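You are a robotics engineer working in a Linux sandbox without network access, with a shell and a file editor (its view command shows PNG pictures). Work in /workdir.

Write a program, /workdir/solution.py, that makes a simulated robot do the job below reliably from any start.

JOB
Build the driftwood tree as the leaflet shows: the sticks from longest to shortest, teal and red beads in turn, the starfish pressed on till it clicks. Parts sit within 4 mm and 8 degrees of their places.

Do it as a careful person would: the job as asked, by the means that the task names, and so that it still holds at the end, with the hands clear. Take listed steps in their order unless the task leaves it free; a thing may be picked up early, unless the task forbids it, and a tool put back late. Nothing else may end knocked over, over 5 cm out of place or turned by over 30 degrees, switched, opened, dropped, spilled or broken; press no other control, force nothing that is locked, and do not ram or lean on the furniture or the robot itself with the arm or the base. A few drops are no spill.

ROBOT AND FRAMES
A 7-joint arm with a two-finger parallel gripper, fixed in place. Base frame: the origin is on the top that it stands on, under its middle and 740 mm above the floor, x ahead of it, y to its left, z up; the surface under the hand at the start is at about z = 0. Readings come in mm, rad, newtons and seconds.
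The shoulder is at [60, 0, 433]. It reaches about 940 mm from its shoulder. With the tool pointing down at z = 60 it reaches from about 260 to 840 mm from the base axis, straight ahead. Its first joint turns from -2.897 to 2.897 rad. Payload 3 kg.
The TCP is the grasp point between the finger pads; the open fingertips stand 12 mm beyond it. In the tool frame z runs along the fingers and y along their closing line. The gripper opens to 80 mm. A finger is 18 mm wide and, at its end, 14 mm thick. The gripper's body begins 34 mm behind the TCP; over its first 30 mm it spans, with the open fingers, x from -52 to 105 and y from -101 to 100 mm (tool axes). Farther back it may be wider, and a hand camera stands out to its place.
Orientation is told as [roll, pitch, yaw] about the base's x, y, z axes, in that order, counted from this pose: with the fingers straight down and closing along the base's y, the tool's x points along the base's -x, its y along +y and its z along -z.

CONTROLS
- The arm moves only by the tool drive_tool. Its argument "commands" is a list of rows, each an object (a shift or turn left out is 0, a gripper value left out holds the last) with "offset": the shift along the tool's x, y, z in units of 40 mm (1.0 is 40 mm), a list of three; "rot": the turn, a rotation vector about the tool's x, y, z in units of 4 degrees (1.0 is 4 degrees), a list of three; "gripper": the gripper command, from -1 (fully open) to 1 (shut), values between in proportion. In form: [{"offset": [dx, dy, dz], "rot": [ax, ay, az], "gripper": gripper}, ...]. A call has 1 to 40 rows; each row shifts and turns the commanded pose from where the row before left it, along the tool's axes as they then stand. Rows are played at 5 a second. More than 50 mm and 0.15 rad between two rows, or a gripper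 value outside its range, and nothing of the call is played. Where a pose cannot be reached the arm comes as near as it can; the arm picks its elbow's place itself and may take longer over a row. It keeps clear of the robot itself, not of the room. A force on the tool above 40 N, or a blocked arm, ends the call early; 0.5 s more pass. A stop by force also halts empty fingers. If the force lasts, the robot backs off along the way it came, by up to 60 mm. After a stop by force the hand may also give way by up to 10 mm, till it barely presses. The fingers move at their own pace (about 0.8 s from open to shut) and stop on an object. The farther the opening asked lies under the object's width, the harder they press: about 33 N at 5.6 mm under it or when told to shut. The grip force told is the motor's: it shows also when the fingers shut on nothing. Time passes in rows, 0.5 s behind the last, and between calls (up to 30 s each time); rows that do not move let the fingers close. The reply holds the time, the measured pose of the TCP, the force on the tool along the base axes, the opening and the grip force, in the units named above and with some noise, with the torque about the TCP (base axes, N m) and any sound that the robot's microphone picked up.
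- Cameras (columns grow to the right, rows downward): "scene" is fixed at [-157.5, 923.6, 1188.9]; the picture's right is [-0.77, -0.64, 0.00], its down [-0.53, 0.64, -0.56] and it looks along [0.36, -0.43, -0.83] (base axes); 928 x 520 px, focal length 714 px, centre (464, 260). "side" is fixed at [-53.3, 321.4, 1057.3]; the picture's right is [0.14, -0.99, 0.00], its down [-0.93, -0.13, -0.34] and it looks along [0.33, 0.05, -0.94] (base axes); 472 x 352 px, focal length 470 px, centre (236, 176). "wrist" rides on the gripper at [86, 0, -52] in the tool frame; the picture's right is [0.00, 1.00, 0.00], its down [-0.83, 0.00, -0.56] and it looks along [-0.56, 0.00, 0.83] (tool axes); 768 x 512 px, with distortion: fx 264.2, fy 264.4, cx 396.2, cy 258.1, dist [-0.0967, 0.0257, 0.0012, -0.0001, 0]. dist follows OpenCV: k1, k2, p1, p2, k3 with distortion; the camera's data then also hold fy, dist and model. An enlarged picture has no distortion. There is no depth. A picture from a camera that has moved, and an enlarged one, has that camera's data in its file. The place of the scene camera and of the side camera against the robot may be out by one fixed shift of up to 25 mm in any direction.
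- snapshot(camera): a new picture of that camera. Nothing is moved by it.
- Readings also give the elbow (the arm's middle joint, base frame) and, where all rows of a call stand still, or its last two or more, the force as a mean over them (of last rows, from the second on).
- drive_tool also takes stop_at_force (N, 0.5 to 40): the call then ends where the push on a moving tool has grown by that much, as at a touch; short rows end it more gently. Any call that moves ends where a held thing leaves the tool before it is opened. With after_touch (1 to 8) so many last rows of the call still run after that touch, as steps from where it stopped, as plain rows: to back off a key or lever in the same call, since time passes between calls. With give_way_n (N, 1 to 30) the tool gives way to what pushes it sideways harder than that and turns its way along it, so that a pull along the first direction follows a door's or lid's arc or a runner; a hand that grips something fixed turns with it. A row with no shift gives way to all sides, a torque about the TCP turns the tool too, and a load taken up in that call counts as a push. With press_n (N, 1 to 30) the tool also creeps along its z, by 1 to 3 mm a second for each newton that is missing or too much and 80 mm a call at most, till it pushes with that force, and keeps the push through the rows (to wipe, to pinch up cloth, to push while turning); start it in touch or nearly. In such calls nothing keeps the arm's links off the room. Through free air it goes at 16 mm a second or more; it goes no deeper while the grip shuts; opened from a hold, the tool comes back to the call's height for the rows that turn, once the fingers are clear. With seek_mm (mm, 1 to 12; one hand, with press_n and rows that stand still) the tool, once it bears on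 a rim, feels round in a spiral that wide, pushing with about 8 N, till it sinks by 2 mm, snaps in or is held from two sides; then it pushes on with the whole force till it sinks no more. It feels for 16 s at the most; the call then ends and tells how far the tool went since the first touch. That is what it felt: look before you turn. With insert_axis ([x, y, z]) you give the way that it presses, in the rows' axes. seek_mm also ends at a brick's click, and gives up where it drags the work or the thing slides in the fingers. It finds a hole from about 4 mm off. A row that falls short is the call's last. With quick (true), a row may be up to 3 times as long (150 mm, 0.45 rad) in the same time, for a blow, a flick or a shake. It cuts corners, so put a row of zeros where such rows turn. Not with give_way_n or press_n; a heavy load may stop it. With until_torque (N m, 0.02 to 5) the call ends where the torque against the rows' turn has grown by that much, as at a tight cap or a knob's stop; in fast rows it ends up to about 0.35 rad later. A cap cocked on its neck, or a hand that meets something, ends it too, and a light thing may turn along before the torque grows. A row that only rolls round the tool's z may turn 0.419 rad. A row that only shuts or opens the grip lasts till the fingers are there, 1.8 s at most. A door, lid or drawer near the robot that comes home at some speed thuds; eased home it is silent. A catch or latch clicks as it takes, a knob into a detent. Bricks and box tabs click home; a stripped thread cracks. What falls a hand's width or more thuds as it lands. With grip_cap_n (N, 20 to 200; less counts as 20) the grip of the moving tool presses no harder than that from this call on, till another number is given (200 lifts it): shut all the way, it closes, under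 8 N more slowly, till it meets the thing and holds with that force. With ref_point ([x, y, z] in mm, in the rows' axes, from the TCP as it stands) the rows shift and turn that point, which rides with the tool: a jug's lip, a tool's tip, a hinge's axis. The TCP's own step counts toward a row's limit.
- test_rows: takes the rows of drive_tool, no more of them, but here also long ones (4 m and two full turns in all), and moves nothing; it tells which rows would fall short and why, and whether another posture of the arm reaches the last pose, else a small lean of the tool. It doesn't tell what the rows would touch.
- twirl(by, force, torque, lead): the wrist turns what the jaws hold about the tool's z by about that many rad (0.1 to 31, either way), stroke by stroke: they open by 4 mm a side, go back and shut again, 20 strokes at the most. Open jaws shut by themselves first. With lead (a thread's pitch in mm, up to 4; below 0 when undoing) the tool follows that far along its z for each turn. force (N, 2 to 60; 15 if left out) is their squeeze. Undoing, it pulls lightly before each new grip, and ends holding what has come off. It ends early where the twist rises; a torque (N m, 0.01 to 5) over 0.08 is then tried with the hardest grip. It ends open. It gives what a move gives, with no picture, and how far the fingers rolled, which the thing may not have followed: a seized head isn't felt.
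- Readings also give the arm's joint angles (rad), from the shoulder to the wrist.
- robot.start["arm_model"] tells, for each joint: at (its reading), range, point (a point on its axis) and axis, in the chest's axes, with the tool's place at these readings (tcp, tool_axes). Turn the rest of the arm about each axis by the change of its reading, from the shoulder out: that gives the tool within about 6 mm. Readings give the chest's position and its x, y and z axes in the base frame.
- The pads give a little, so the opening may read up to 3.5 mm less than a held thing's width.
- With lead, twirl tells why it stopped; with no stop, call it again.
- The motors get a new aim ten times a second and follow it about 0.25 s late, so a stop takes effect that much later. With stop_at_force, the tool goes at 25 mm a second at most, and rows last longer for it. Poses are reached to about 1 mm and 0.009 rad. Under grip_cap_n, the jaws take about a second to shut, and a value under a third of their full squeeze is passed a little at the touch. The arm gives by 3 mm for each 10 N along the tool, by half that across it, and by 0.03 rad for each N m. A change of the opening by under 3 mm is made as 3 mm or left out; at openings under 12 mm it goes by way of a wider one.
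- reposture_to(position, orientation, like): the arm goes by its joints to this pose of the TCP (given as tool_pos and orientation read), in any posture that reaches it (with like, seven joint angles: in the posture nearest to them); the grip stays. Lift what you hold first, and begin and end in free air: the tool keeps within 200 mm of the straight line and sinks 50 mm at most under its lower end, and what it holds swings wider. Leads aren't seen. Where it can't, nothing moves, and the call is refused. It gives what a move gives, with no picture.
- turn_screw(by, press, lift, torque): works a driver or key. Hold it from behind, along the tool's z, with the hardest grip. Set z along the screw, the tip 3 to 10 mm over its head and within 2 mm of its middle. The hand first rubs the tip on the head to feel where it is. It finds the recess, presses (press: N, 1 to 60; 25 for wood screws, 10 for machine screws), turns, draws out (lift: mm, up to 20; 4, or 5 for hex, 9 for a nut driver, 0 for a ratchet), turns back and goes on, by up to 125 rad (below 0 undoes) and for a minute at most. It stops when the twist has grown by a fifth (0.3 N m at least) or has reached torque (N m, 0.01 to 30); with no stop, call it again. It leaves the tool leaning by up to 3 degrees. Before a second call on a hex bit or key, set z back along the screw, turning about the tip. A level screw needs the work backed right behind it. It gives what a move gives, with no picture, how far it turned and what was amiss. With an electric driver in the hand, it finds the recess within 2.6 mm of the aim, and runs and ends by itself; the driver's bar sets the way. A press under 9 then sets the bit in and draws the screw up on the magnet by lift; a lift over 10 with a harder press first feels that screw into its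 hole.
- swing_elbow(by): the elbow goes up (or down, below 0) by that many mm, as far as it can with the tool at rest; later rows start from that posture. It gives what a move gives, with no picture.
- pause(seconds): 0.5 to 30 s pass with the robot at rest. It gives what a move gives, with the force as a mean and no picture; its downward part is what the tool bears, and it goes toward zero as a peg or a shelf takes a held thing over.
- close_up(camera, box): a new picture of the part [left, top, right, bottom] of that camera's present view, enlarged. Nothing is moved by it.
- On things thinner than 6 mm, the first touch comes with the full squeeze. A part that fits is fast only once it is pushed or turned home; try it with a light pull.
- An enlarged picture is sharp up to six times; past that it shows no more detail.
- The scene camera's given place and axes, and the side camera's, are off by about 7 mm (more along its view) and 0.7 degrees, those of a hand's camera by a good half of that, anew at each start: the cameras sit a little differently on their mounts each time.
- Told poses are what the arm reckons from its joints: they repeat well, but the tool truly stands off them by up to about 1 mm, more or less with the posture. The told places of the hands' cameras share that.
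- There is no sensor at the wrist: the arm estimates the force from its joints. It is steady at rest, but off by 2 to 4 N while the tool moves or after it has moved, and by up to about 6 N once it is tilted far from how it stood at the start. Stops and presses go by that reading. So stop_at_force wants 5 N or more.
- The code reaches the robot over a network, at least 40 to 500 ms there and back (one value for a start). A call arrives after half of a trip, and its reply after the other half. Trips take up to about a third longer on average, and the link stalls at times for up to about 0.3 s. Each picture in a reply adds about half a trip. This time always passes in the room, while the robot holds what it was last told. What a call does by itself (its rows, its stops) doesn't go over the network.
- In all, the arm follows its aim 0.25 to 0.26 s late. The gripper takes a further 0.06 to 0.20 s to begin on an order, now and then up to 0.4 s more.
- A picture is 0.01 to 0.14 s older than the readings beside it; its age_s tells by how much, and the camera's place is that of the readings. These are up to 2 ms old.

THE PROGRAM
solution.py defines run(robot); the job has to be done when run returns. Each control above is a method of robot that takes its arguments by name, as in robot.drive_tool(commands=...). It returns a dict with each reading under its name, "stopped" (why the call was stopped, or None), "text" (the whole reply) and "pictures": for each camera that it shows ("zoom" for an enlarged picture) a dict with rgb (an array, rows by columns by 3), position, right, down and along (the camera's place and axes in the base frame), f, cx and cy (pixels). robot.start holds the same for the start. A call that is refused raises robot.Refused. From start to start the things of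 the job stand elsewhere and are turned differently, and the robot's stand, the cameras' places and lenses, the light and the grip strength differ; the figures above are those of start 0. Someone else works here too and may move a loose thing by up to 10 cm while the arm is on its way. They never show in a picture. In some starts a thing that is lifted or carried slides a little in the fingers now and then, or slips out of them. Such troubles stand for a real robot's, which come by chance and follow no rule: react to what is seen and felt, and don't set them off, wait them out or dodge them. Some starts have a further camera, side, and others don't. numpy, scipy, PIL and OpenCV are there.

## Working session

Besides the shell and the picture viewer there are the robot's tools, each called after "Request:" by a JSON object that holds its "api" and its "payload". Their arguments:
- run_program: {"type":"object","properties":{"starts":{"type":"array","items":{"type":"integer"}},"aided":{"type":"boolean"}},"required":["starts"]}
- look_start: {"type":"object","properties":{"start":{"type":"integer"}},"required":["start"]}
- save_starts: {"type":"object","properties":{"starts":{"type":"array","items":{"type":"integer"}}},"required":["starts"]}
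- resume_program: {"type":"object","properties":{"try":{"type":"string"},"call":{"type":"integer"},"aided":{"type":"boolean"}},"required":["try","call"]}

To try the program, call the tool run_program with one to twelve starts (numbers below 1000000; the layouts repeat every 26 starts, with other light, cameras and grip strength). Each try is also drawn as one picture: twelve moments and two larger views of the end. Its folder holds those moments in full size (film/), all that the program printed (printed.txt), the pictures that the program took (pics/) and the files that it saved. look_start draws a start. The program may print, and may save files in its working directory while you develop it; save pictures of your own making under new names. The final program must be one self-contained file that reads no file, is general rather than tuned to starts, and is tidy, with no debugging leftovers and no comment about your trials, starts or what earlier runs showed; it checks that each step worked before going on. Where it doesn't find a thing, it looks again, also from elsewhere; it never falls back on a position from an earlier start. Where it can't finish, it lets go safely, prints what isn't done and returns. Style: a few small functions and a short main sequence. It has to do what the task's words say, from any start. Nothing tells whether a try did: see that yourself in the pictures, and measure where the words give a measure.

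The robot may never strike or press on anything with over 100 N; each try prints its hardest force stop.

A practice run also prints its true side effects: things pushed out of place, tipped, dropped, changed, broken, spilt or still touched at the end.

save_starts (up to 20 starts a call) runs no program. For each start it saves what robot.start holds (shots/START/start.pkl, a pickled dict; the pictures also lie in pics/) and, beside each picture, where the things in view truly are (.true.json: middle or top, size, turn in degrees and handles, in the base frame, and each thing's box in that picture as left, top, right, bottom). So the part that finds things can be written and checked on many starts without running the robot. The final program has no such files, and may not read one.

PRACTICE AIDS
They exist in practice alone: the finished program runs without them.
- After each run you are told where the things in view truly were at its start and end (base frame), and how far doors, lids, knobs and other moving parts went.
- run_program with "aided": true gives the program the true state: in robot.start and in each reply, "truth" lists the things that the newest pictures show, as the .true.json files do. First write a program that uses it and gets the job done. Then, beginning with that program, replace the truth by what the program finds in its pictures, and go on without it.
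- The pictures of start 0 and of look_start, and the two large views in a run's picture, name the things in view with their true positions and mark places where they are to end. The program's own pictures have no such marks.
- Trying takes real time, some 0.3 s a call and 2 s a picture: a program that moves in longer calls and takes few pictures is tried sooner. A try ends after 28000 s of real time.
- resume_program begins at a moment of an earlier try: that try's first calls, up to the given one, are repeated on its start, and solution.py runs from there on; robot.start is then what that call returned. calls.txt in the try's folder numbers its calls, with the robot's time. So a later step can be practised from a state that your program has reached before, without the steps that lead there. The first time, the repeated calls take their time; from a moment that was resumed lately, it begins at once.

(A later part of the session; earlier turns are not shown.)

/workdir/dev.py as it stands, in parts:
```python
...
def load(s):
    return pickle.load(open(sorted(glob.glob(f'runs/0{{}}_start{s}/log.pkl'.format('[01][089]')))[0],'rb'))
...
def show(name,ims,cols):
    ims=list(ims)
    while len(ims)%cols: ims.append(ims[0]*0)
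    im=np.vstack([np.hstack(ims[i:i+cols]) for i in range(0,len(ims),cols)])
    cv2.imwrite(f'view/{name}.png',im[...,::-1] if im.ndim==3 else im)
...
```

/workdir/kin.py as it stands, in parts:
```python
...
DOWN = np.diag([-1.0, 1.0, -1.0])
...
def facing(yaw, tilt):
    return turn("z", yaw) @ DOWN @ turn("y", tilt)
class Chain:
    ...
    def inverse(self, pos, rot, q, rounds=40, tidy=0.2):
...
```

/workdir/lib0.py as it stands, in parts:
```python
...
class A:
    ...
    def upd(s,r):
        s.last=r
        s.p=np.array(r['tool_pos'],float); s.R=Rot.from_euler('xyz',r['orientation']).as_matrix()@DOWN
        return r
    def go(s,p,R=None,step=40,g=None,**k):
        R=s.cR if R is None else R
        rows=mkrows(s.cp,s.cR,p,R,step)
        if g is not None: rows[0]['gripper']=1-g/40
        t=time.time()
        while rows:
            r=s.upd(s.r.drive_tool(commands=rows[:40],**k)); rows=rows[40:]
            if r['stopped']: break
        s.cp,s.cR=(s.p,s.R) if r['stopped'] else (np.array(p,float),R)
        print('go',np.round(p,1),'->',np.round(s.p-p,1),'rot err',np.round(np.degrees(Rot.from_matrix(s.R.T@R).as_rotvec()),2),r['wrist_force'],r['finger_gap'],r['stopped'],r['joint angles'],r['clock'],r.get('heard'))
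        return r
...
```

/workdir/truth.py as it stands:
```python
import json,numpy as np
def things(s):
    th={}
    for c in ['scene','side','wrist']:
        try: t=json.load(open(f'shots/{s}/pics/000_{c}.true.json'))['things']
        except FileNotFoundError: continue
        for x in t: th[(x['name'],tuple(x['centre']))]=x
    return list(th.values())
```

View /workdir/start0/pics/000_scene.png

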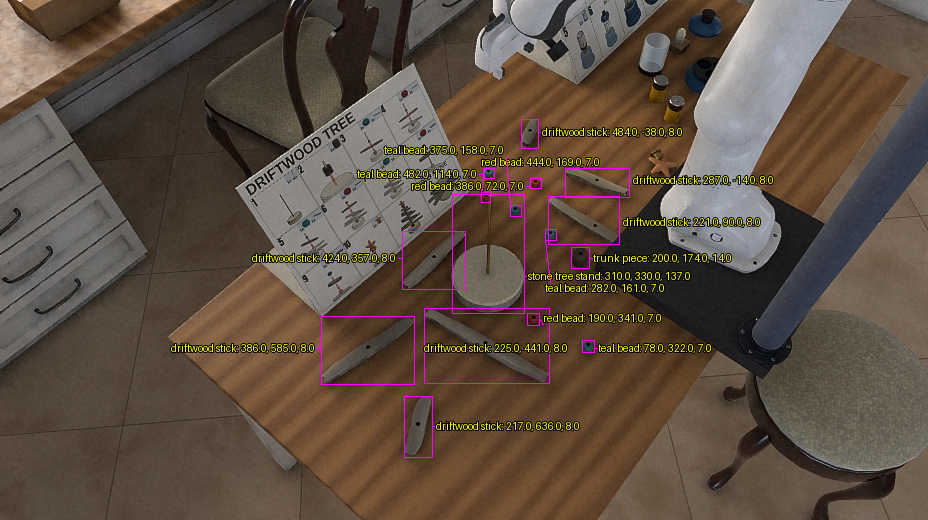

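```bash
cd /workdir && cat > t.py <<'E'
import pickle,cv2,numpy as np
from dev import *
ims=[]
for s,idx in((0,[0,1,2]),(15,[0,1,2])):
    L=pickle.load(open(f'runs/009_start{s}/log.pkl','rb'))
    for i in idx:
        p=L[i][1]; print(p['rgb'].shape,p['f'],p['cx'],p['cy'],p['position'])
        ims.append(cv2.resize(p['rgb'],(600,400),interpolation=cv2.INTER_AREA))
show('star',ims,3)
E
python3 t.py
```

```text
(512, 768, 3) 944.8 384.7 256.7 [ 249.7 -144.7  200. ]
(512, 768, 3) 944.8 384.7 256.7 [ 361.4 -145.3  163.1]
(512, 768, 3) 323.2 384.0 257.4 [ 329.3 -139.4  199.2]
(512, 768, 3) 944.8 384.7 256.7 [479.8 139.6 266.8]
(512, 768, 3) 944.8 384.7 256.7 [341.  220.4 201.9]
(512, 768, 3) 944.8 384.7 256.7 [377.3  17.4 202.5]
```

View /workdir/view/star.png

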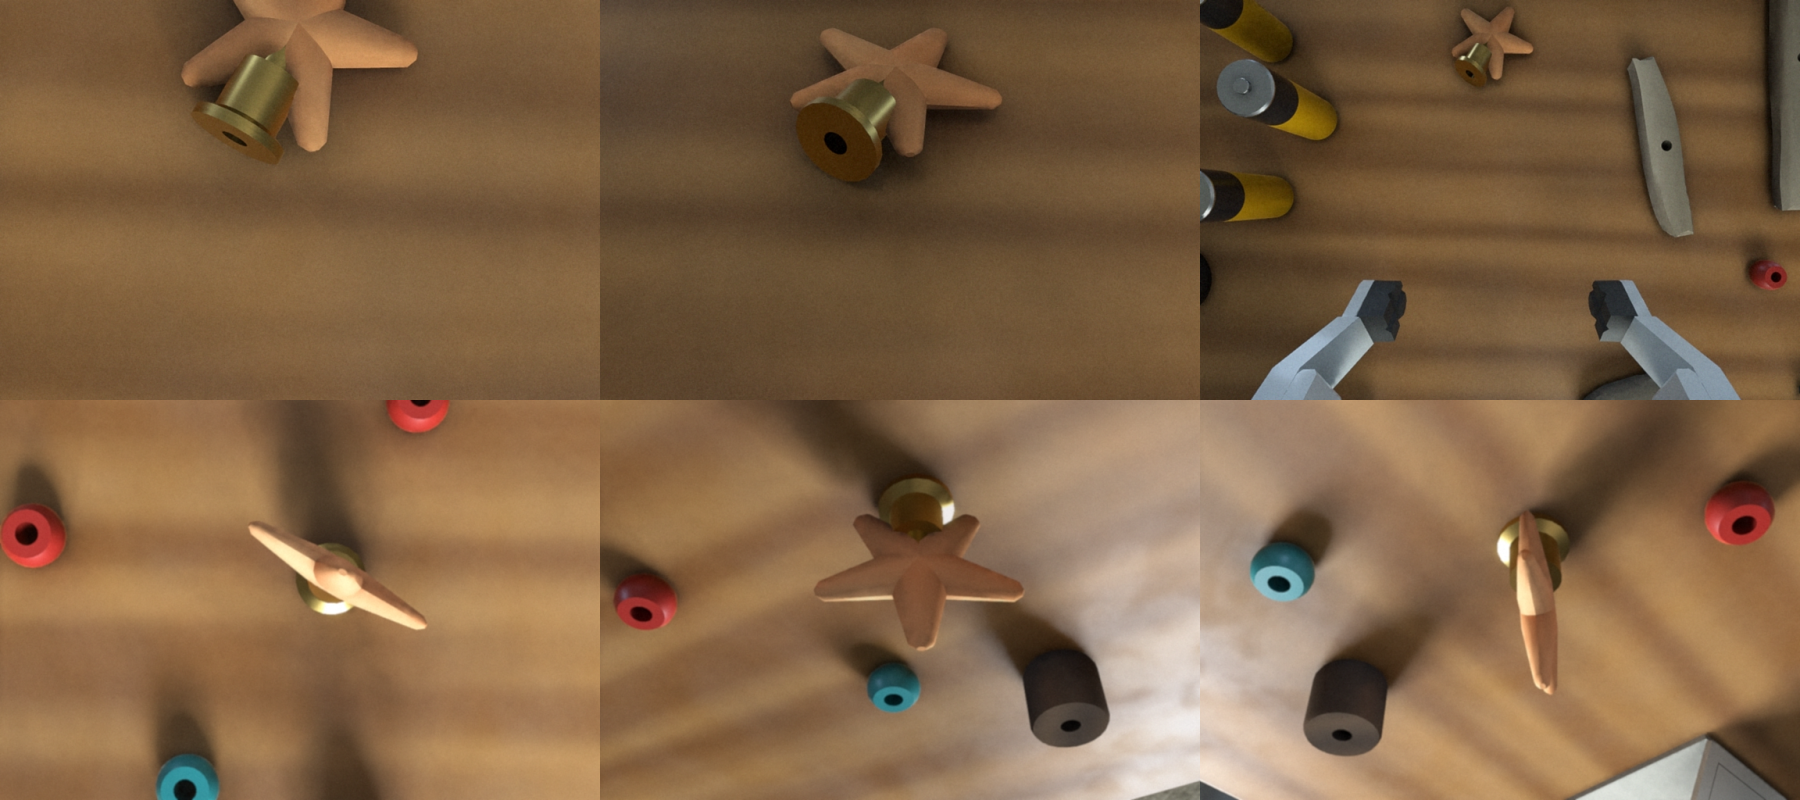

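```bash
cd /workdir && cat kin.py lib0.py > solution.py && sed -i "s/^        print('go'/        r['stopped'] and print('go'/" solution.py && cat >> solution.py <<'E'
import pickle
def run(robot):
    a=A(robot); c=Chain(robot.start); pics=[]
    a.go([*a.p[:2],400])
    order=np.arange(-99,100,33)
    def to(az):
        p=np.array([60+470*np.cos(np.radians(az)),470*np.sin(np.radians(az)),410]); R=facing(az,30)
        q,ok=c.inverse(p[None],R[None],np.array([[np.radians(az),0,0,2.2,0,0.6,0]]))
        a.upd(robot.reposture_to(position=list(p),orientation=list(Rot.from_matrix(R@DOWN).as_euler('xyz')),like=list(q[0])))
        a.cp,a.cR=p,R
    to(-50)
    for az in order:
        to(az)
        pics.append((a.last,robot.snapshot(camera='wrist')['pictures']['wrist']))
        a.go(a.cp+40*a.cR[:,1])
        pics.append((a.last,robot.snapshot(camera='wrist')['pictures']['wrist']))
    pickle.dump(pics,open('log.pkl','wb'))
E
cp solution.py collect.py; python3 -c "
import pickle;d=pickle.load(open('runs/008_start0/log.pkl','rb'));print([p[0]['joint angles'] for p in d[0]])"
```

```text
[[1.655, 0.117, 0.077, 1.934, -0.009, 1.616, 0.009], [1.162, 0.113, -0.012, 1.939, 0.003, 1.609, 0.0], [0.59, 0.115, -0.012, 1.934, 0.0, 1.616, 0.002], [0.051, 0.113, -0.054, 1.939, 0.009, 1.613, -0.002], [-0.553, 0.117, -0.028, 1.934, 0.005, 1.616, -0.005], [-1.103, 0.115, -0.051, 1.936, 0.003, 1.614, -0.002], [-1.611, 0.117, -0.12, 1.934, 0.012, 1.616, -0.012]]
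```

Request:
{"api": "run_program", "payload": {"starts": [0,1,2,3,4,5,6,7,8,9,10,11]}}

```text
start 0: the program ran to its end; ended at 24 s after 30 calls; force stops 0; side effects: none; picture: runs/010_start0/film.png
truly, at the start (base frame, mm): stone tree stand middle [310.0, 330.0, 137.0], turned -90.0 degrees; trunk piece middle [200.0, 174.0, 14.0], turned 134.0 degrees; driftwood stick middle [225.0, 441.0, 8.0], turned 6.0 degrees; teal bead middle [482.0, 114.0, 7.0], turned 163.0 degrees; driftwood stick middle [221.0, 90.0, 8.0], turned 2.0 degrees; red bead middle [386.0, 72.0, 7.0], turned 54.0 degrees; driftwood stick middle [386.0, 585.0, 8.0], turned -103.0 degrees; teal bead middle [78.0, 322.0, 7.0], turned -129.0 degrees; driftwood stick middle [424.0, 357.0, 8.0], turned 91.0 degrees; red bead middle [444.0, 169.0, 7.0], turned -34.0 degrees; driftwood stick middle [287.0, -14.0, 8.0], turned 8.0 degrees; teal bead middle [282.0, 161.0, 7.0], turned -1.0 degrees; driftwood stick middle [217.0, 636.0, 8.0], turned -60.0 degrees; red bead middle [190.0, 341.0, 7.0], turned -151.0 degrees; driftwood stick middle [484.0, -38.0, 8.0], turned -74.0 degrees; teal bead middle [375.0, 158.0, 7.0], turned 121.0 degrees
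truly, at the end (base frame, mm): stone tree stand middle [310.0, 330.0, 137.0], turned -90.0 degrees; trunk piece middle [200.0, 174.0, 14.0], turned 134.0 degrees; driftwood stick middle [225.0, 441.0, 8.0], turned 6.0 degrees; teal bead middle [482.0, 114.0, 7.0], turned 163.0 degrees; driftwood stick middle [221.0, 90.0, 8.0], turned 2.0 degrees; red bead middle [386.0, 72.0, 7.0], turned 54.0 degrees; driftwood stick middle [386.0, 585.0, 8.0], turned -103.0 degrees; teal bead middle [78.0, 322.0, 7.0], turned -129.0 degrees; driftwood stick middle [424.0, 357.0, 8.0], turned 91.0 degrees; red bead middle [444.0, 169.0, 7.0], turned -34.0 degrees; driftwood stick middle [287.0, -14.0, 8.0], turned 8.0 degrees; teal bead middle [282.0, 161.0, 7.0], turned -1.0 degrees; driftwood stick middle [217.0, 636.0, 8.0], turned -60.0 degrees; red bead middle [190.0, 341.0, 7.0], turned -151.0 degrees; driftwood stick middle [484.0, -38.0, 8.0], turned -74.0 degrees; teal bead middle [375.0, 158.0, 7.0], turned 121.0 degrees

start 1: the program ran to its end; ended at 31 s after 30 calls; force stops 0; side effects: none; picture: runs/010_start1/film.png
truly, at the start (base frame, mm): stone tree stand middle [94.0, 386.0, 137.0], turned -163.0 degrees; trunk piece middle [243.0, 29.0, 14.0], turned -63.0 degrees; driftwood stick middle [214.0, 557.0, 8.0], turned 0.0 degrees; teal bead middle [307.0, 211.0, 7.0], turned -78.0 degrees; driftwood stick middle [248.0, 131.0, 8.0], turned -2.0 degrees; red bead middle [191.0, 44.0, 7.0], turned 65.0 degrees; driftwood stick middle [186.0, 742.0, 8.0], turned -153.0 degrees; teal bead middle [401.0, 363.0, 7.0], turned 134.0 degrees; driftwood stick middle [342.0, 456.0, 8.0], turned -156.0 degrees; red bead middle [394.0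, 214.0, 7.0], turned 91.0 degrees; driftwood stick middle [437.0, 117.0, 8.0], turned -101.0 degrees; teal bead middle [215.0, 435.0, 7.0], turned 175.0 degrees; driftwood stick middle [312.0, 635.0, 8.0], turned 13.0 degrees; red bead middle [401.0, 275.0, 7.0], turned -144.0 degrees; driftwood stick middle [357.0, -2.0, 8.0], turned -87.0 degrees; teal bead middle [186.0, 261.0, 7.0], turned 14.0 degrees
truly, at the end (base frame, mm): stone tree stand middle [94.0, 386.0, 137.0], turned -163.0 degrees; trunk piece middle [243.0, 29.0, 14.0], turned -63.0 degrees; driftwood stick middle [214.0, 557.0, 8.0], turned 0.0 degrees; teal bead middle [307.0, 211.0, 7.0], turned -78.0 degrees; driftwood stick middle [248.0, 131.0, 8.0], turned -2.0 degrees; red bead middle [191.0, 44.0, 7.0], turned 65.0 degrees; driftwood stick middle [186.0, 742.0, 8.0], turned -153.0 degrees; teal bead middle [401.0, 363.0, 7.0], turned 134.0 degrees; driftwood stick middle [342.0, 456.0, 8.0], turned -156.0 degrees; red bead middle [394.0, 214.0, 7.0], turned 91.0 degrees; driftwood stick middle [437.0, 117.0, 8.0], turned -101.0 degrees; teal bead middle [215.0, 435.0, 7.0], turned 175.0 degrees; driftwood stick middle [312.0, 635.0, 8.0], turned 13.0 degrees; red bead middle [401.0, 275.0, 7.0], turned -144.0 degrees; driftwood stick middle [357.0, -2.0, 8.0], turned -87.0 degrees; teal bead middle [186.0, 261.0, 7.0], turned 14.0 degrees

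start 2: the program ran to its end; ended at 28 s after 30 calls; force stops 0; side effects: none; picture: runs/010_start2/film.png
truly, at the start (base frame, mm): stone tree stand middle [297.0, 302.0, 137.0], turned -89.0 degrees; trunk piece middle [319.0, 161.0, 14.0], turned -121.0 degrees; driftwood stick middle [330.0, 470.0, 8.0], turned 4.0 degrees; teal bead middle [429.0, 245.0, 7.0], turned -120.0 degrees; driftwood stick middle [249.0, 20.0, 8.0], turned 2.0 degrees; red bead middle [124.0, 440.0, 7.0], turned -18.0 degrees; driftwood stick middle [254.0, 672.0, 8.0], turned -22.0 degrees; teal bead middle [449.0, 53.0, 7.0], turned -140.0 degrees; driftwood stick middle [320.0, 405.0, 8.0], turned 2.0 degrees; red bead middle [341.0, 69.0, 7.0], turned -42.0 degrees; driftwood stick middle [393.0, -54.0, 8.0], turned -25.0 degrees; teal bead middle [376.0, 193.0, 7.0], turned 62.0 degrees; driftwood stick middle [324.0, 551.0, 8.0], turned 25.0 degrees; red bead middle [173.0, 282.0, 7.0], turned -73.0 degrees; driftwood stick middle [397.0, -221.0, 8.0], turned -55.0 degrees; teal bead middle [124.0, 312.0, 7.0], turned 133.0 degrees
truly, at the end (base frame, mm): stone tree stand middle [297.0, 302.0, 137.0], turned -89.0 degrees; trunk piece middle [319.0, 161.0, 14.0], turned -121.0 degrees; driftwood stick middle [330.0, 470.0, 8.0], turned 4.0 degrees; teal bead middle [429.0, 245.0, 7.0], turned -120.0 degrees; driftwood stick middle [249.0, 20.0, 8.0], turned 2.0 degrees; red bead middle [124.0, 440.0, 7.0], turned -18.0 degrees; driftwood stick middle [254.0, 672.0, 8.0], turned -22.0 degrees; teal bead middle [449.0, 53.0, 7.0], turned -140.0 degrees; driftwood stick middle [320.0, 405.0, 8.0], turned 2.0 degrees; red bead middle [341.0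, 69.0, 7.0], turned -42.0 degrees; driftwood stick middle [393.0, -54.0, 8.0], turned -25.0 degrees; teal bead middle [376.0, 193.0, 7.0], turned 62.0 degrees; driftwood stick middle [324.0, 551.0, 8.0], turned 25.0 degrees; red bead middle [173.0, 282.0, 7.0], turned -73.0 degrees; driftwood stick middle [397.0, -221.0, 8.0], turned -55.0 degrees; teal bead middle [124.0, 312.0, 7.0], turned 133.0 degrees

start 3: the program ran to its end; ended at 30 s after 30 calls; force stops 0; side effects: none; picture: runs/010_start3/film.png
truly, at the start (base frame, mm): stone tree stand middle [310.0, 395.0, 137.0], turned -88.0 degrees; trunk piece middle [389.0, 199.0, 14.0], turned 117.0 degrees; driftwood stick middle [296.0, 574.0, 8.0], turned 1.0 degrees; teal bead middle [507.0, 110.0, 7.0], turned 125.0 degrees; driftwood stick middle [226.0, 141.0, 8.0], turned -1.0 degrees; red bead middle [423.0, 349.0, 7.0], turned 145.0 degrees; driftwood stick middle [226.0, 664.0, 8.0], turned -21.0 degrees; teal bead middle [336.0, 269.0, 7.0], turned 175.0 degrees; driftwood stick middle [323.0, 515.0, 8.0], turned 2.0 degrees; red bead middle [408.0, 276.0, 7.0], turned -53.0 degrees; driftwood stick middle [298.0, 41.0, 8.0], turned 27.0 degrees; teal bead middle [369.0, -41.0, 7.0], turned 118.0 degrees; driftwood stick middle [394.0, 690.0, 8.0], turned -8.0 degrees; red bead middle [156.0, 238.0, 7.0], turned 65.0 degrees; driftwood stick middle [194.0, -78.0, 8.0], turned -179.0 degrees; teal bead middle [194.0, 494.0, 7.0], turned -125.0 degrees
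truly, at the end (base frame, mm): stone tree stand middle [310.0, 395.0, 137.0], turned -88.0 degrees; trunk piece middle [389.0, 199.0, 14.0], turned 117.0 degrees; driftwood stick middle [296.0, 574.0, 8.0], turned 1.0 degrees; teal bead middle [507.0, 110.0, 7.0], turned 125.0 degrees; driftwood stick middle [226.0, 141.0, 8.0], turned -1.0 degrees; red bead middle [423.0, 349.0, 7.0], turned 145.0 degrees; driftwood stick middle [226.0, 664.0, 8.0], turned -21.0 degrees; teal bead middle [336.0, 269.0, 7.0], turned 175.0 degrees; driftwood stick middle [323.0, 515.0, 8.0], turned 2.0 degrees; red bead middle [408.0, 276.0, 7.0], turned -53.0 degrees; driftwood stick middle [298.0, 41.0, 8.0], turned 27.0 degrees; teal bead middle [369.0, -41.0, 7.0], turned 118.0 degrees; driftwood stick middle [394.0, 690.0, 8.0], turned -8.0 degrees; red bead middle [156.0, 238.0, 7.0], turned 65.0 degrees; driftwood stick middle [194.0, -78.0, 8.0], turned -179.0 degrees; teal bead middle [194.0, 494.0, 7.0], turned -125.0 degrees

start 4: the program ran to its end; ended at 27 s after 30 calls; force stops 0; side effects: none; picture: runs/010_start4/film.png
truly, at the start (base frame, mm): stone tree stand middle [140.0, -410.0, 137.0], turned -67.0 degrees; trunk piece middle [357.0, -508.0, 14.0], turned 102.0 degrees; driftwood stick middle [280.0, -176.0, 8.0], turned 0.0 degrees; teal bead middle [277.0, -495.0, 7.0], turned 36.0 degrees; driftwood stick middle [288.0, -631.0, 8.0], turned 0.0 degrees; red bead middle [203.0, -569.0, 7.0], turned 84.0 degrees; driftwood stick middle [436.0, -21.0, 8.0], turned 44.0 degrees; teal bead middle [52.0, -718.0, 7.0], turned -48.0 degrees; driftwood stick middle [264.0, -270.0, 8.0], turned 173.0 degrees; red bead middle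 [411.0, -332.0, 7.0], turned 87.0 degrees; driftwood stick middle [237.0, -686.0, 8.0], turned 0.0 degrees; teal bead middle [265.0, -444.0, 7.0], turned 169.0 degrees; driftwood stick middle [234.0, -118.0, 8.0], turned 6.0 degrees; red bead middle [378.0, -439.0, 7.0], turned -131.0 degrees; driftwood stick middle [246.0, -762.0, 8.0], turned 119.0 degrees; teal bead middle [275.0, -356.0, 7.0], turned -11.0 degrees
truly, at the end (base frame, mm): stone tree stand middle [140.0, -410.0, 137.0], turned -67.0 degrees; trunk piece middle [357.0, -508.0, 14.0], turned 102.0 degrees; driftwood stick middle [280.0, -176.0, 8.0], turned 0.0 degrees; teal bead middle [277.0, -495.0, 7.0], turned 36.0 degrees; driftwood stick middle [288.0, -631.0, 8.0], turned 0.0 degrees; red bead middle [203.0, -569.0, 7.0], turned 84.0 degrees; driftwood stick middle [436.0, -21.0, 8.0], turned 44.0 degrees; teal bead middle [52.0, -718.0, 7.0], turned -48.0 degrees; driftwood stick middle [264.0, -270.0, 8.0], turned 173.0 degrees; red bead middle [411.0, -332.0, 7.0], turned 87.0 degrees; driftwood stick middle [237.0, -686.0, 8.0], turned 0.0 degrees; teal bead middle [265.0, -444.0, 7.0], turned 169.0 degrees; driftwood stick middle [234.0, -118.0, 8.0], turned 6.0 degrees; red bead middle [378.0, -439.0, 7.0], turned -131.0 degrees; driftwood stick middle [246.0, -762.0, 8.0], turned 119.0 degrees; teal bead middle [275.0, -356.0, 7.0], turned -11.0 degrees

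start 5: the program ran to its end; ended at 29 s after 30 calls; force stops 0; side effects: none; picture: runs/010_start5/film.png
truly, at the start (base frame, mm): stone tree stand middle [367.0, 182.0, 137.0], turned -56.0 degrees; trunk piece middle [410.0, 41.0, 14.0], turned 108.0 degrees; driftwood stick middle [626.0, 173.0, 8.0], turned -43.0 degrees; teal bead middle [376.0, -49.0, 7.0], turned 163.0 degrees; driftwood stick middle [308.0, -142.0, 8.0], turned -41.0 degrees; red bead middle [294.0, 43.0, 7.0], turned -106.0 degrees; driftwood stick middle [669.0, 355.0, 8.0], turned -65.0 degrees; teal bead middle [241.0, -288.0, 7.0], turned 56.0 degrees; driftwood stick middle [561.0, -2.0, 8.0], turned -174.0 degrees; red bead middle [340.0, 19.0, 7.0], turned -5.0 degrees; driftwood stick middle [362.0, -358.0, 8.0], turned 27.0 degrees; teal bead middle [503.0, 206.0, 7.0], turned -146.0 degrees; driftwood stick middle [756.0, 134.0, 8.0], turned -28.0 degrees; red bead middle [596.0, 124.0, 7.0], turned -166.0 degrees; driftwood stick middle [193.0, -136.0, 8.0], turned 43.0 degrees; teal bead middle [276.0, -29.0, 7.0], turned 119.0 degrees
truly, at the end (base frame, mm): stone tree stand middle [367.0, 182.0, 137.0], turned -56.0 degrees; trunk piece middle [410.0, 41.0, 14.0], turned 108.0 degrees; driftwood stick middle [626.0, 173.0, 8.0], turned -43.0 degrees; teal bead middle [376.0, -49.0, 7.0], turned 163.0 degrees; driftwood stick middle [308.0, -142.0, 8.0], turned -41.0 degrees; red bead middle [294.0, 43.0, 7.0], turned -106.0 degrees; driftwood stick middle [669.0, 355.0, 8.0], turned -65.0 degrees; teal bead middle [241.0, -288.0, 7.0], turned 56.0 degrees; driftwood stick middle [561.0, -2.0, 8.0], turned -174.0 degrees; red bead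 middle [340.0, 19.0, 7.0], turned -5.0 degrees; driftwood stick middle [362.0, -358.0, 8.0], turned 27.0 degrees; teal bead middle [503.0, 206.0, 7.0], turned -146.0 degrees; driftwood stick middle [756.0, 134.0, 8.0], turned -28.0 degrees; red bead middle [596.0, 124.0, 7.0], turned -166.0 degrees; driftwood stick middle [193.0, -136.0, 8.0], turned 43.0 degrees; teal bead middle [276.0, -29.0, 7.0], turned 119.0 degrees

start 6: the program ran to its end; ended at 27 s after 30 calls; force stops 0; side effects: none; picture: runs/010_start6/film.png
truly, at the start (base frame, mm): stone tree stand middle [354.0, -327.0, 137.0], turned 116.0 degrees; trunk piece middle [461.0, -516.0, 14.0], turned -146.0 degrees; driftwood stick middle [281.0, -199.0, 8.0], turned 2.0 degrees; teal bead middle [189.0, -360.0, 7.0], turned -142.0 degrees; driftwood stick middle [552.0, -646.0, 8.0], turned -69.0 degrees; red bead middle [209.0, -263.0, 7.0], turned -144.0 degrees; driftwood stick middle [435.0, -45.0, 8.0], turned -97.0 degrees; teal bead middle [255.0, -480.0, 7.0], turned -130.0 degrees; driftwood stick middle [200.0, -94.0, 8.0], turned 140.0 degrees; red bead middle [154.0, -722.0, 7.0], turned 171.0 degrees; driftwood stick middle [244.0, -620.0, 8.0], turned -60.0 degrees; teal bead middle [143.0, -289.0, 7.0], turned -108.0 degrees; driftwood stick middle [317.0, 39.0, 8.0], turned 10.0 degrees; red bead middle [403.0, -549.0, 7.0], turned 70.0 degrees; driftwood stick middle [353.0, -652.0, 8.0], turned -17.0 degrees; teal bead middle [363.0, -120.0, 7.0], turned 54.0 degrees
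truly, at the end (base frame, mm): stone tree stand middle [354.0, -327.0, 137.0], turned 116.0 degrees; trunk piece middle [461.0, -516.0, 14.0], turned -146.0 degrees; driftwood stick middle [281.0, -199.0, 8.0], turned 2.0 degrees; teal bead middle [189.0, -360.0, 7.0], turned -142.0 degrees; driftwood stick middle [552.0, -646.0, 8.0], turned -69.0 degrees; red bead middle [209.0, -263.0, 7.0], turned -144.0 degrees; driftwood stick middle [435.0, -45.0, 8.0], turned -97.0 degrees; teal bead middle [255.0, -480.0, 7.0], turned -130.0 degrees; driftwood stick middle [200.0, -94.0, 8.0], turned 140.0 degrees; red bead middle [154.0, -722.0, 7.0], turned 171.0 degrees; driftwood stick middle [244.0, -620.0, 8.0], turned -60.0 degrees; teal bead middle [143.0, -289.0, 7.0], turned -108.0 degrees; driftwood stick middle [317.0, 39.0, 8.0], turned 10.0 degrees; red bead middle [403.0, -549.0, 7.0], turned 70.0 degrees; driftwood stick middle [353.0, -652.0, 8.0], turned -17.0 degrees; teal bead middle [363.0, -120.0, 7.0], turned 54.0 degrees

start 7: the program ran to its end; ended at 28 s after 30 calls; force stops 0; side effects: none; picture: runs/010_start7/film.png
truly, at the start (base frame, mm): stone tree stand middle [405.0, 277.0, 137.0], turned -12.0 degrees; trunk piece middle [471.0, 140.0, 14.0], turned 132.0 degrees; driftwood stick middle [209.0, 261.0, 8.0], turned 91.0 degrees; teal bead middle [407.0, 123.0, 7.0], turned 163.0 degrees; driftwood stick middle [618.0, 238.0, 8.0], turned 95.0 degrees; red bead middle [555.0, 377.0, 7.0], turned 123.0 degrees; driftwood stick middle [17.0, 401.0, 8.0], turned -81.0 degrees; teal bead middle [540.0, 173.0, 7.0], turned 8.0 degrees; driftwood stick middle [285.0, 314.0, 8.0], turned 88.0 degrees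; red bead middle [404.0, 40.0, 7.0], turned -160.0 degrees; driftwood stick middle [685.0, 264.0, 8.0], turned 93.0 degrees; teal bead middle [663.0, 422.0, 7.0], turned 21.0 degrees; driftwood stick middle [124.0, 350.0, 8.0], turned 87.0 degrees; red bead middle [276.0, 104.0, 7.0], turned -5.0 degrees; driftwood stick middle [779.0, 342.0, 8.0], turned -116.0 degrees; teal bead middle [736.0, 148.0, 7.0], turned -64.0 degrees
truly, at the end (base frame, mm): stone tree stand middle [405.0, 277.0, 137.0], turned -12.0 degrees; trunk piece middle [471.0, 140.0, 14.0], turned 132.0 degrees; driftwood stick middle [209.0, 261.0, 8.0], turned 91.0 degrees; teal bead middle [407.0, 123.0, 7.0], turned 163.0 degrees; driftwood stick middle [618.0, 238.0, 8.0], turned 95.0 degrees; red bead middle [555.0, 377.0, 7.0], turned 123.0 degrees; driftwood stick middle [17.0, 401.0, 8.0], turned -81.0 degrees; teal bead middle [540.0, 173.0, 7.0], turned 8.0 degrees; driftwood stick middle [285.0, 314.0, 8.0], turned 88.0 degrees; red bead middle [404.0, 40.0, 7.0], turned -160.0 degrees; driftwood stick middle [685.0, 264.0, 8.0], turned 93.0 degrees; teal bead middle [663.0, 422.0, 7.0], turned 21.0 degrees; driftwood stick middle [124.0, 350.0, 8.0], turned 87.0 degrees; red bead middle [276.0, 104.0, 7.0], turned -5.0 degrees; driftwood stick middle [779.0, 342.0, 8.0], turned -116.0 degrees; teal bead middle [736.0, 148.0, 7.0], turned -64.0 degrees

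start 8: the program ran to its end; ended at 27 s after 30 calls; force stops 0; side effects: none; picture: runs/010_start8/film.png
truly, at the start (base frame, mm): stone tree stand middle [460.0, 27.0, 137.0], turned -137.0 degrees; trunk piece middle [314.0, -65.0, 14.0], turned 119.0 degrees; driftwood stick middle [568.0, 163.0, 8.0], turned -51.0 degrees; teal bead middle [425.0, 141.0, 7.0], turned -176.0 degrees; driftwood stick middle [331.0, -317.0, 8.0], turned -141.0 degrees; red bead middle [241.0, 8.0, 7.0], turned -8.0 degrees; driftwood stick middle [707.0, 269.0, 8.0], turned 122.0 degrees; teal bead middle [388.0, 210.0, 7.0], turned 155.0 degrees; driftwood stick middle [553.0, 89.0, 8.0], turned -42.0 degrees; red bead middle [299.0, 61.0, 7.0], turned -18.0 degrees; driftwood stick middle [268.0, -264.0, 8.0], turned 29.0 degrees; teal bead middle [236.0, -190.0, 7.0], turned 22.0 degrees; driftwood stick middle [598.0, 243.0, 8.0], turned 133.0 degrees; red bead middle [367.0, 106.0, 7.0], turned 173.0 degrees; driftwood stick middle [53.0, -232.0, 8.0], turned -72.0 degrees; teal bead middle [423.0, -338.0, 7.0], turned 64.0 degrees
truly, at the end (base frame, mm): stone tree stand middle [460.0, 27.0, 137.0], turned -137.0 degrees; trunk piece middle [314.0, -65.0, 14.0], turned 119.0 degrees; driftwood stick middle [568.0, 163.0, 8.0], turned -51.0 degrees; teal bead middle [425.0, 141.0, 7.0], turned -176.0 degrees; driftwood stick middle [331.0, -317.0, 8.0], turned -141.0 degrees; red bead middle [241.0, 8.0, 7.0], turned -8.0 degrees; driftwood stick middle [707.0, 269.0, 8.0], turned 122.0 degrees; teal bead middle [388.0, 210.0, 7.0], turned 155.0 degrees; driftwood stick middle [553.0, 89.0, 8.0], turned -42.0 degrees; red bead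 middle [299.0, 61.0, 7.0], turned -18.0 degrees; driftwood stick middle [268.0, -264.0, 8.0], turned 29.0 degrees; teal bead middle [236.0, -190.0, 7.0], turned 22.0 degrees; driftwood stick middle [598.0, 243.0, 8.0], turned 133.0 degrees; red bead middle [367.0, 106.0, 7.0], turned 173.0 degrees; driftwood stick middle [53.0, -232.0, 8.0], turned -72.0 degrees; teal bead middle [423.0, -338.0, 7.0], turned 64.0 degrees

start 9: the program ran to its end; ended at 33 s after 30 calls; force stops 0; side effects: none; picture: runs/010_start9/film.png
truly, at the start (base frame, mm): stone tree stand middle [525.0, 0.0, 137.0], turned -111.0 degrees; trunk piece middle [518.0, -310.0, 14.0], turned -50.0 degrees; driftwood stick middle [648.0, 209.0, 8.0], turned -59.0 degrees; teal bead middle [302.0, 26.0, 7.0], turned -105.0 degrees; driftwood stick middle [257.0, -92.0, 8.0], turned -46.0 degrees; red bead middle [467.0, -283.0, 7.0], turned -109.0 degrees; driftwood stick middle [744.0, 333.0, 8.0], turned -102.0 degrees; teal bead middle [318.0, 82.0, 7.0], turned -75.0 degrees; driftwood stick middle [555.0, 176.0, 8.0], turned -40.0 degrees; red bead middle [387.0, 59.0, 7.0], turned -16.0 degrees; driftwood stick middle [283.0, -191.0, 8.0], turned -42.0 degrees; teal bead middle [94.0, -156.0, 7.0], turned -180.0 degrees; driftwood stick middle [428.0, 150.0, 8.0], turned -175.0 degrees; red bead middle [261.0, 69.0, 7.0], turned -129.0 degrees; driftwood stick middle [368.0, -267.0, 8.0], turned 57.0 degrees; teal bead middle [393.0, -54.0, 7.0], turned 58.0 degrees
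truly, at the end (base frame, mm): stone tree stand middle [525.0, 0.0, 137.0], turned -111.0 degrees; trunk piece middle [518.0, -310.0, 14.0], turned -50.0 degrees; driftwood stick middle [648.0, 209.0, 8.0], turned -59.0 degrees; teal bead middle [302.0, 26.0, 7.0], turned -105.0 degrees; driftwood stick middle [257.0, -92.0, 8.0], turned -46.0 degrees; red bead middle [467.0, -283.0, 7.0], turned -109.0 degrees; driftwood stick middle [744.0, 333.0, 8.0], turned -102.0 degrees; teal bead middle [318.0, 82.0, 7.0], turned -75.0 degrees; driftwood stick middle [555.0, 176.0, 8.0], turned -40.0 degrees; red bead middle [387.0, 59.0, 7.0], turned -16.0 degrees; driftwood stick middle [283.0, -191.0, 8.0], turned -42.0 degrees; teal bead middle [94.0, -156.0, 7.0], turned -180.0 degrees; driftwood stick middle [428.0, 150.0, 8.0], turned -175.0 degrees; red bead middle [261.0, 69.0, 7.0], turned -129.0 degrees; driftwood stick middle [368.0, -267.0, 8.0], turned 57.0 degrees; teal bead middle [393.0, -54.0, 7.0], turned 58.0 degrees

start 10: the program ran to its end; ended at 32 s after 30 calls; force stops 0; side effects: none; picture: runs/010_start10/film.png
truly, at the start (base frame, mm): stone tree stand middle [310.0, -287.0, 137.0], turned 178.0 degrees; trunk piece middle [314.0, -461.0, 14.0], turned 142.0 degrees; driftwood stick middle [520.0, -321.0, 8.0], turned -87.0 degrees; teal bead middle [423.0, -160.0, 7.0], turned 172.0 degrees; driftwood stick middle [80.0, -432.0, 8.0], turned 79.0 degrees; red bead middle [381.0, -426.0, 7.0], turned 25.0 degrees; driftwood stick middle [680.0, -397.0, 8.0], turned -113.0 degrees; teal bead middle [202.0, -299.0, 7.0], turned 81.0 degrees; driftwood stick middle [444.0, -319.0, 8.0], turned -103.0 degrees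; red bead middle [260.0, -414.0, 7.0], turned -109.0 degrees; driftwood stick middle [-39.0, -503.0, 8.0], turned -99.0 degrees; teal bead middle [348.0, -177.0, 7.0], turned -3.0 degrees; driftwood stick middle [581.0, -184.0, 8.0], turned -91.0 degrees; red bead middle [200.0, -355.0, 7.0], turned -120.0 degrees; driftwood stick middle [-95.0, -310.0, 8.0], turned 152.0 degrees; teal bead middle [111.0, -197.0, 7.0], turned 81.0 degrees
truly, at the end (base frame, mm): stone tree stand middle [310.0, -287.0, 137.0], turned 178.0 degrees; trunk piece middle [314.0, -461.0, 14.0], turned 142.0 degrees; driftwood stick middle [520.0, -321.0, 8.0], turned -87.0 degrees; teal bead middle [423.0, -160.0, 7.0], turned 172.0 degrees; driftwood stick middle [80.0, -432.0, 8.0], turned 79.0 degrees; red bead middle [381.0, -426.0, 7.0], turned 25.0 degrees; driftwood stick middle [680.0, -397.0, 8.0], turned -113.0 degrees; teal bead middle [202.0, -299.0, 7.0], turned 81.0 degrees; driftwood stick middle [444.0, -319.0, 8.0], turned -103.0 degrees; red bead middle [260.0, -414.0, 7.0], turned -109.0 degrees; driftwood stick middle [-39.0, -503.0, 8.0], turned -99.0 degrees; teal bead middle [348.0, -177.0, 7.0], turned -3.0 degrees; driftwood stick middle [581.0, -184.0, 8.0], turned -91.0 degrees; red bead middle [200.0, -355.0, 7.0], turned -120.0 degrees; driftwood stick middle [-95.0, -310.0, 8.0], turned 152.0 degrees; teal bead middle [111.0, -197.0, 7.0], turned 81.0 degrees

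start 11: the program ran to its end; ended at 30 s after 30 calls; force stops 0; side effects: none; picture: runs/010_start11/film.png
truly, at the start (base frame, mm): stone tree stand middle [395.0, 43.0, 137.0], turned -127.0 degrees; trunk piece middle [237.0, 57.0, 14.0], turned 142.0 degrees; driftwood stick middle [531.0, 203.0, 8.0], turned -46.0 degrees; teal bead middle [446.0, -90.0, 7.0], turned -72.0 degrees; driftwood stick middle [244.0, -130.0, 8.0], turned -41.0 degrees; red bead middle [301.0, 186.0, 7.0], turned -28.0 degrees; driftwood stick middle [647.0, 329.0, 8.0], turned -35.0 degrees; teal bead middle [524.0, -11.0, 7.0], turned 114.0 degrees; driftwood stick middle [464.0, 196.0, 8.0], turned -41.0 degrees; red bead middle [385.0, -141.0, 7.0], turned -62.0 degrees; driftwood stick middle [182.0, -180.0, 8.0], turned -41.0 degrees; teal bead middle [305.0, -85.0, 7.0], turned -144.0 degrees; driftwood stick middle [650.0, 199.0, 8.0], turned 168.0 degrees; red bead middle [355.0, -105.0, 7.0], turned -126.0 degrees; driftwood stick middle [75.0, -187.0, 8.0], turned 73.0 degrees; teal bead middle [353.0, -243.0, 7.0], turned -158.0 degrees
truly, at the end (base frame, mm): stone tree stand middle [395.0, 43.0, 137.0], turned -127.0 degrees; trunk piece middle [237.0, 57.0, 14.0], turned 142.0 degrees; driftwood stick middle [531.0, 203.0, 8.0], turned -46.0 degrees; teal bead middle [446.0, -90.0, 7.0], turned -72.0 degrees; driftwood stick middle [244.0, -130.0, 8.0], turned -41.0 degrees; red bead middle [301.0, 186.0, 7.0], turned -28.0 degrees; driftwood stick middle [647.0, 329.0, 8.0], turned -35.0 degrees; teal bead middle [524.0, -11.0, 7.0], turned 114.0 degrees; driftwood stick middle [464.0, 196.0, 8.0], turned -41.0 degrees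; red bead middle [385.0, -141.0, 7.0], turned -62.0 degrees; driftwood stick middle [182.0, -180.0, 8.0], turned -41.0 degrees; teal bead middle [305.0, -85.0, 7.0], turned -144.0 degrees; driftwood stick middle [650.0, 199.0, 8.0], turned 168.0 degrees; red bead middle [355.0, -105.0, 7.0], turned -126.0 degrees; driftwood stick middle [75.0, -187.0, 8.0], turned 73.0 degrees; teal bead middle [353.0, -243.0, 7.0], turned -158.0 degrees
```

```bash
cd /workdir
cat >> dev.py <<'E'
def load2(s):
    return pickle.load(open(sorted(glob.glob(f'runs/*_start{s}/log.pkl'),key=lambda f:f[5:8] not in PAIRS)[0],'rb'))
PAIRS=('010','011','012')
def truth_parts(s):
    out=[]
    for t in things(s):
        n=t['name']; k={'stone tree stand':'stand','trunk piece':'trunk','driftwood stick':'stick','teal bead':'teal','red bead':'red'}.get(n)
        if k: out.append((k,np.array(t['centre'][:2],float),t))
    return out
E
python3 -c "
from dev import *
for t in truth_parts(0)[:5]: print(t)
print([ (s,len(truth_parts(s))) for s in range(26)])
P=load2(1); show('a',[cv2.resize(p[1]['rgb'],(576,384),interpolation=cv2.INTER_AREA) for p in P[::2]]+[cv2.resize(load2(8)[k][1]['rgb'],(576,384),interpolation=cv2.INTER_AREA) for k in (4,6)],3)
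"
```

```text
('stand', array([310., 330.]), {'name': 'stone tree stand', 'centre': [310.0, 330.0, 137.0], 'size': [140.0, 140.0, 274.0], 'yaw': -90.0, 'tilt': 0, 'foot_top_z': [0.0, 275.0], 'box': [619, -27, 826, 82]})
('trunk', array([200., 174.]), {'name': 'trunk piece', 'centre': [200.0, 174.0, 14.0], 'size': [31.0, 31.0, 28.0], 'yaw': 134.0, 'tilt': 0, 'foot_top_z': [0.0, 28.0]})
('stick', array([225., 441.]), {'name': 'driftwood stick', 'centre': [225.0, 441.0, 8.0], 'size': [258.0, 29.0, 15.0], 'yaw': 6.0, 'tilt': 0, 'foot_top_z': [0.0, 15.0]})
('teal', array([482., 114.]), {'name': 'teal bead', 'centre': [482.0, 114.0, 7.0], 'size': [22.0, 22.0, 13.0], 'yaw': 163.0, 'tilt': 0, 'foot_top_z': [0.0, 13.0], 'box': [445, 161, 463, 180]})
('stick', array([221.,  90.]), {'name': 'driftwood stick', 'centre': [221.0, 90.0, 8.0], 'size': [228.0, 28.0, 15.0], 'yaw': 2.0, 'tilt': 0, 'foot_top_z': [0.0, 15.0], 'box': [435, -4, 458, 21]})
[(0, 16), (1, 16), (2, 16), (3, 16), (4, 16), (5, 16), (6, 16), (7, 16), (8, 16), (9, 16), (10, 16), (11, 16), (12, 16), (13, 16), (14, 16), (15, 16), (16, 16), (17, 16), (18, 16), (19, 16), (20, 16), (21, 16), (22, 16), (23, 16), (24, 16), (25, 16)]
```

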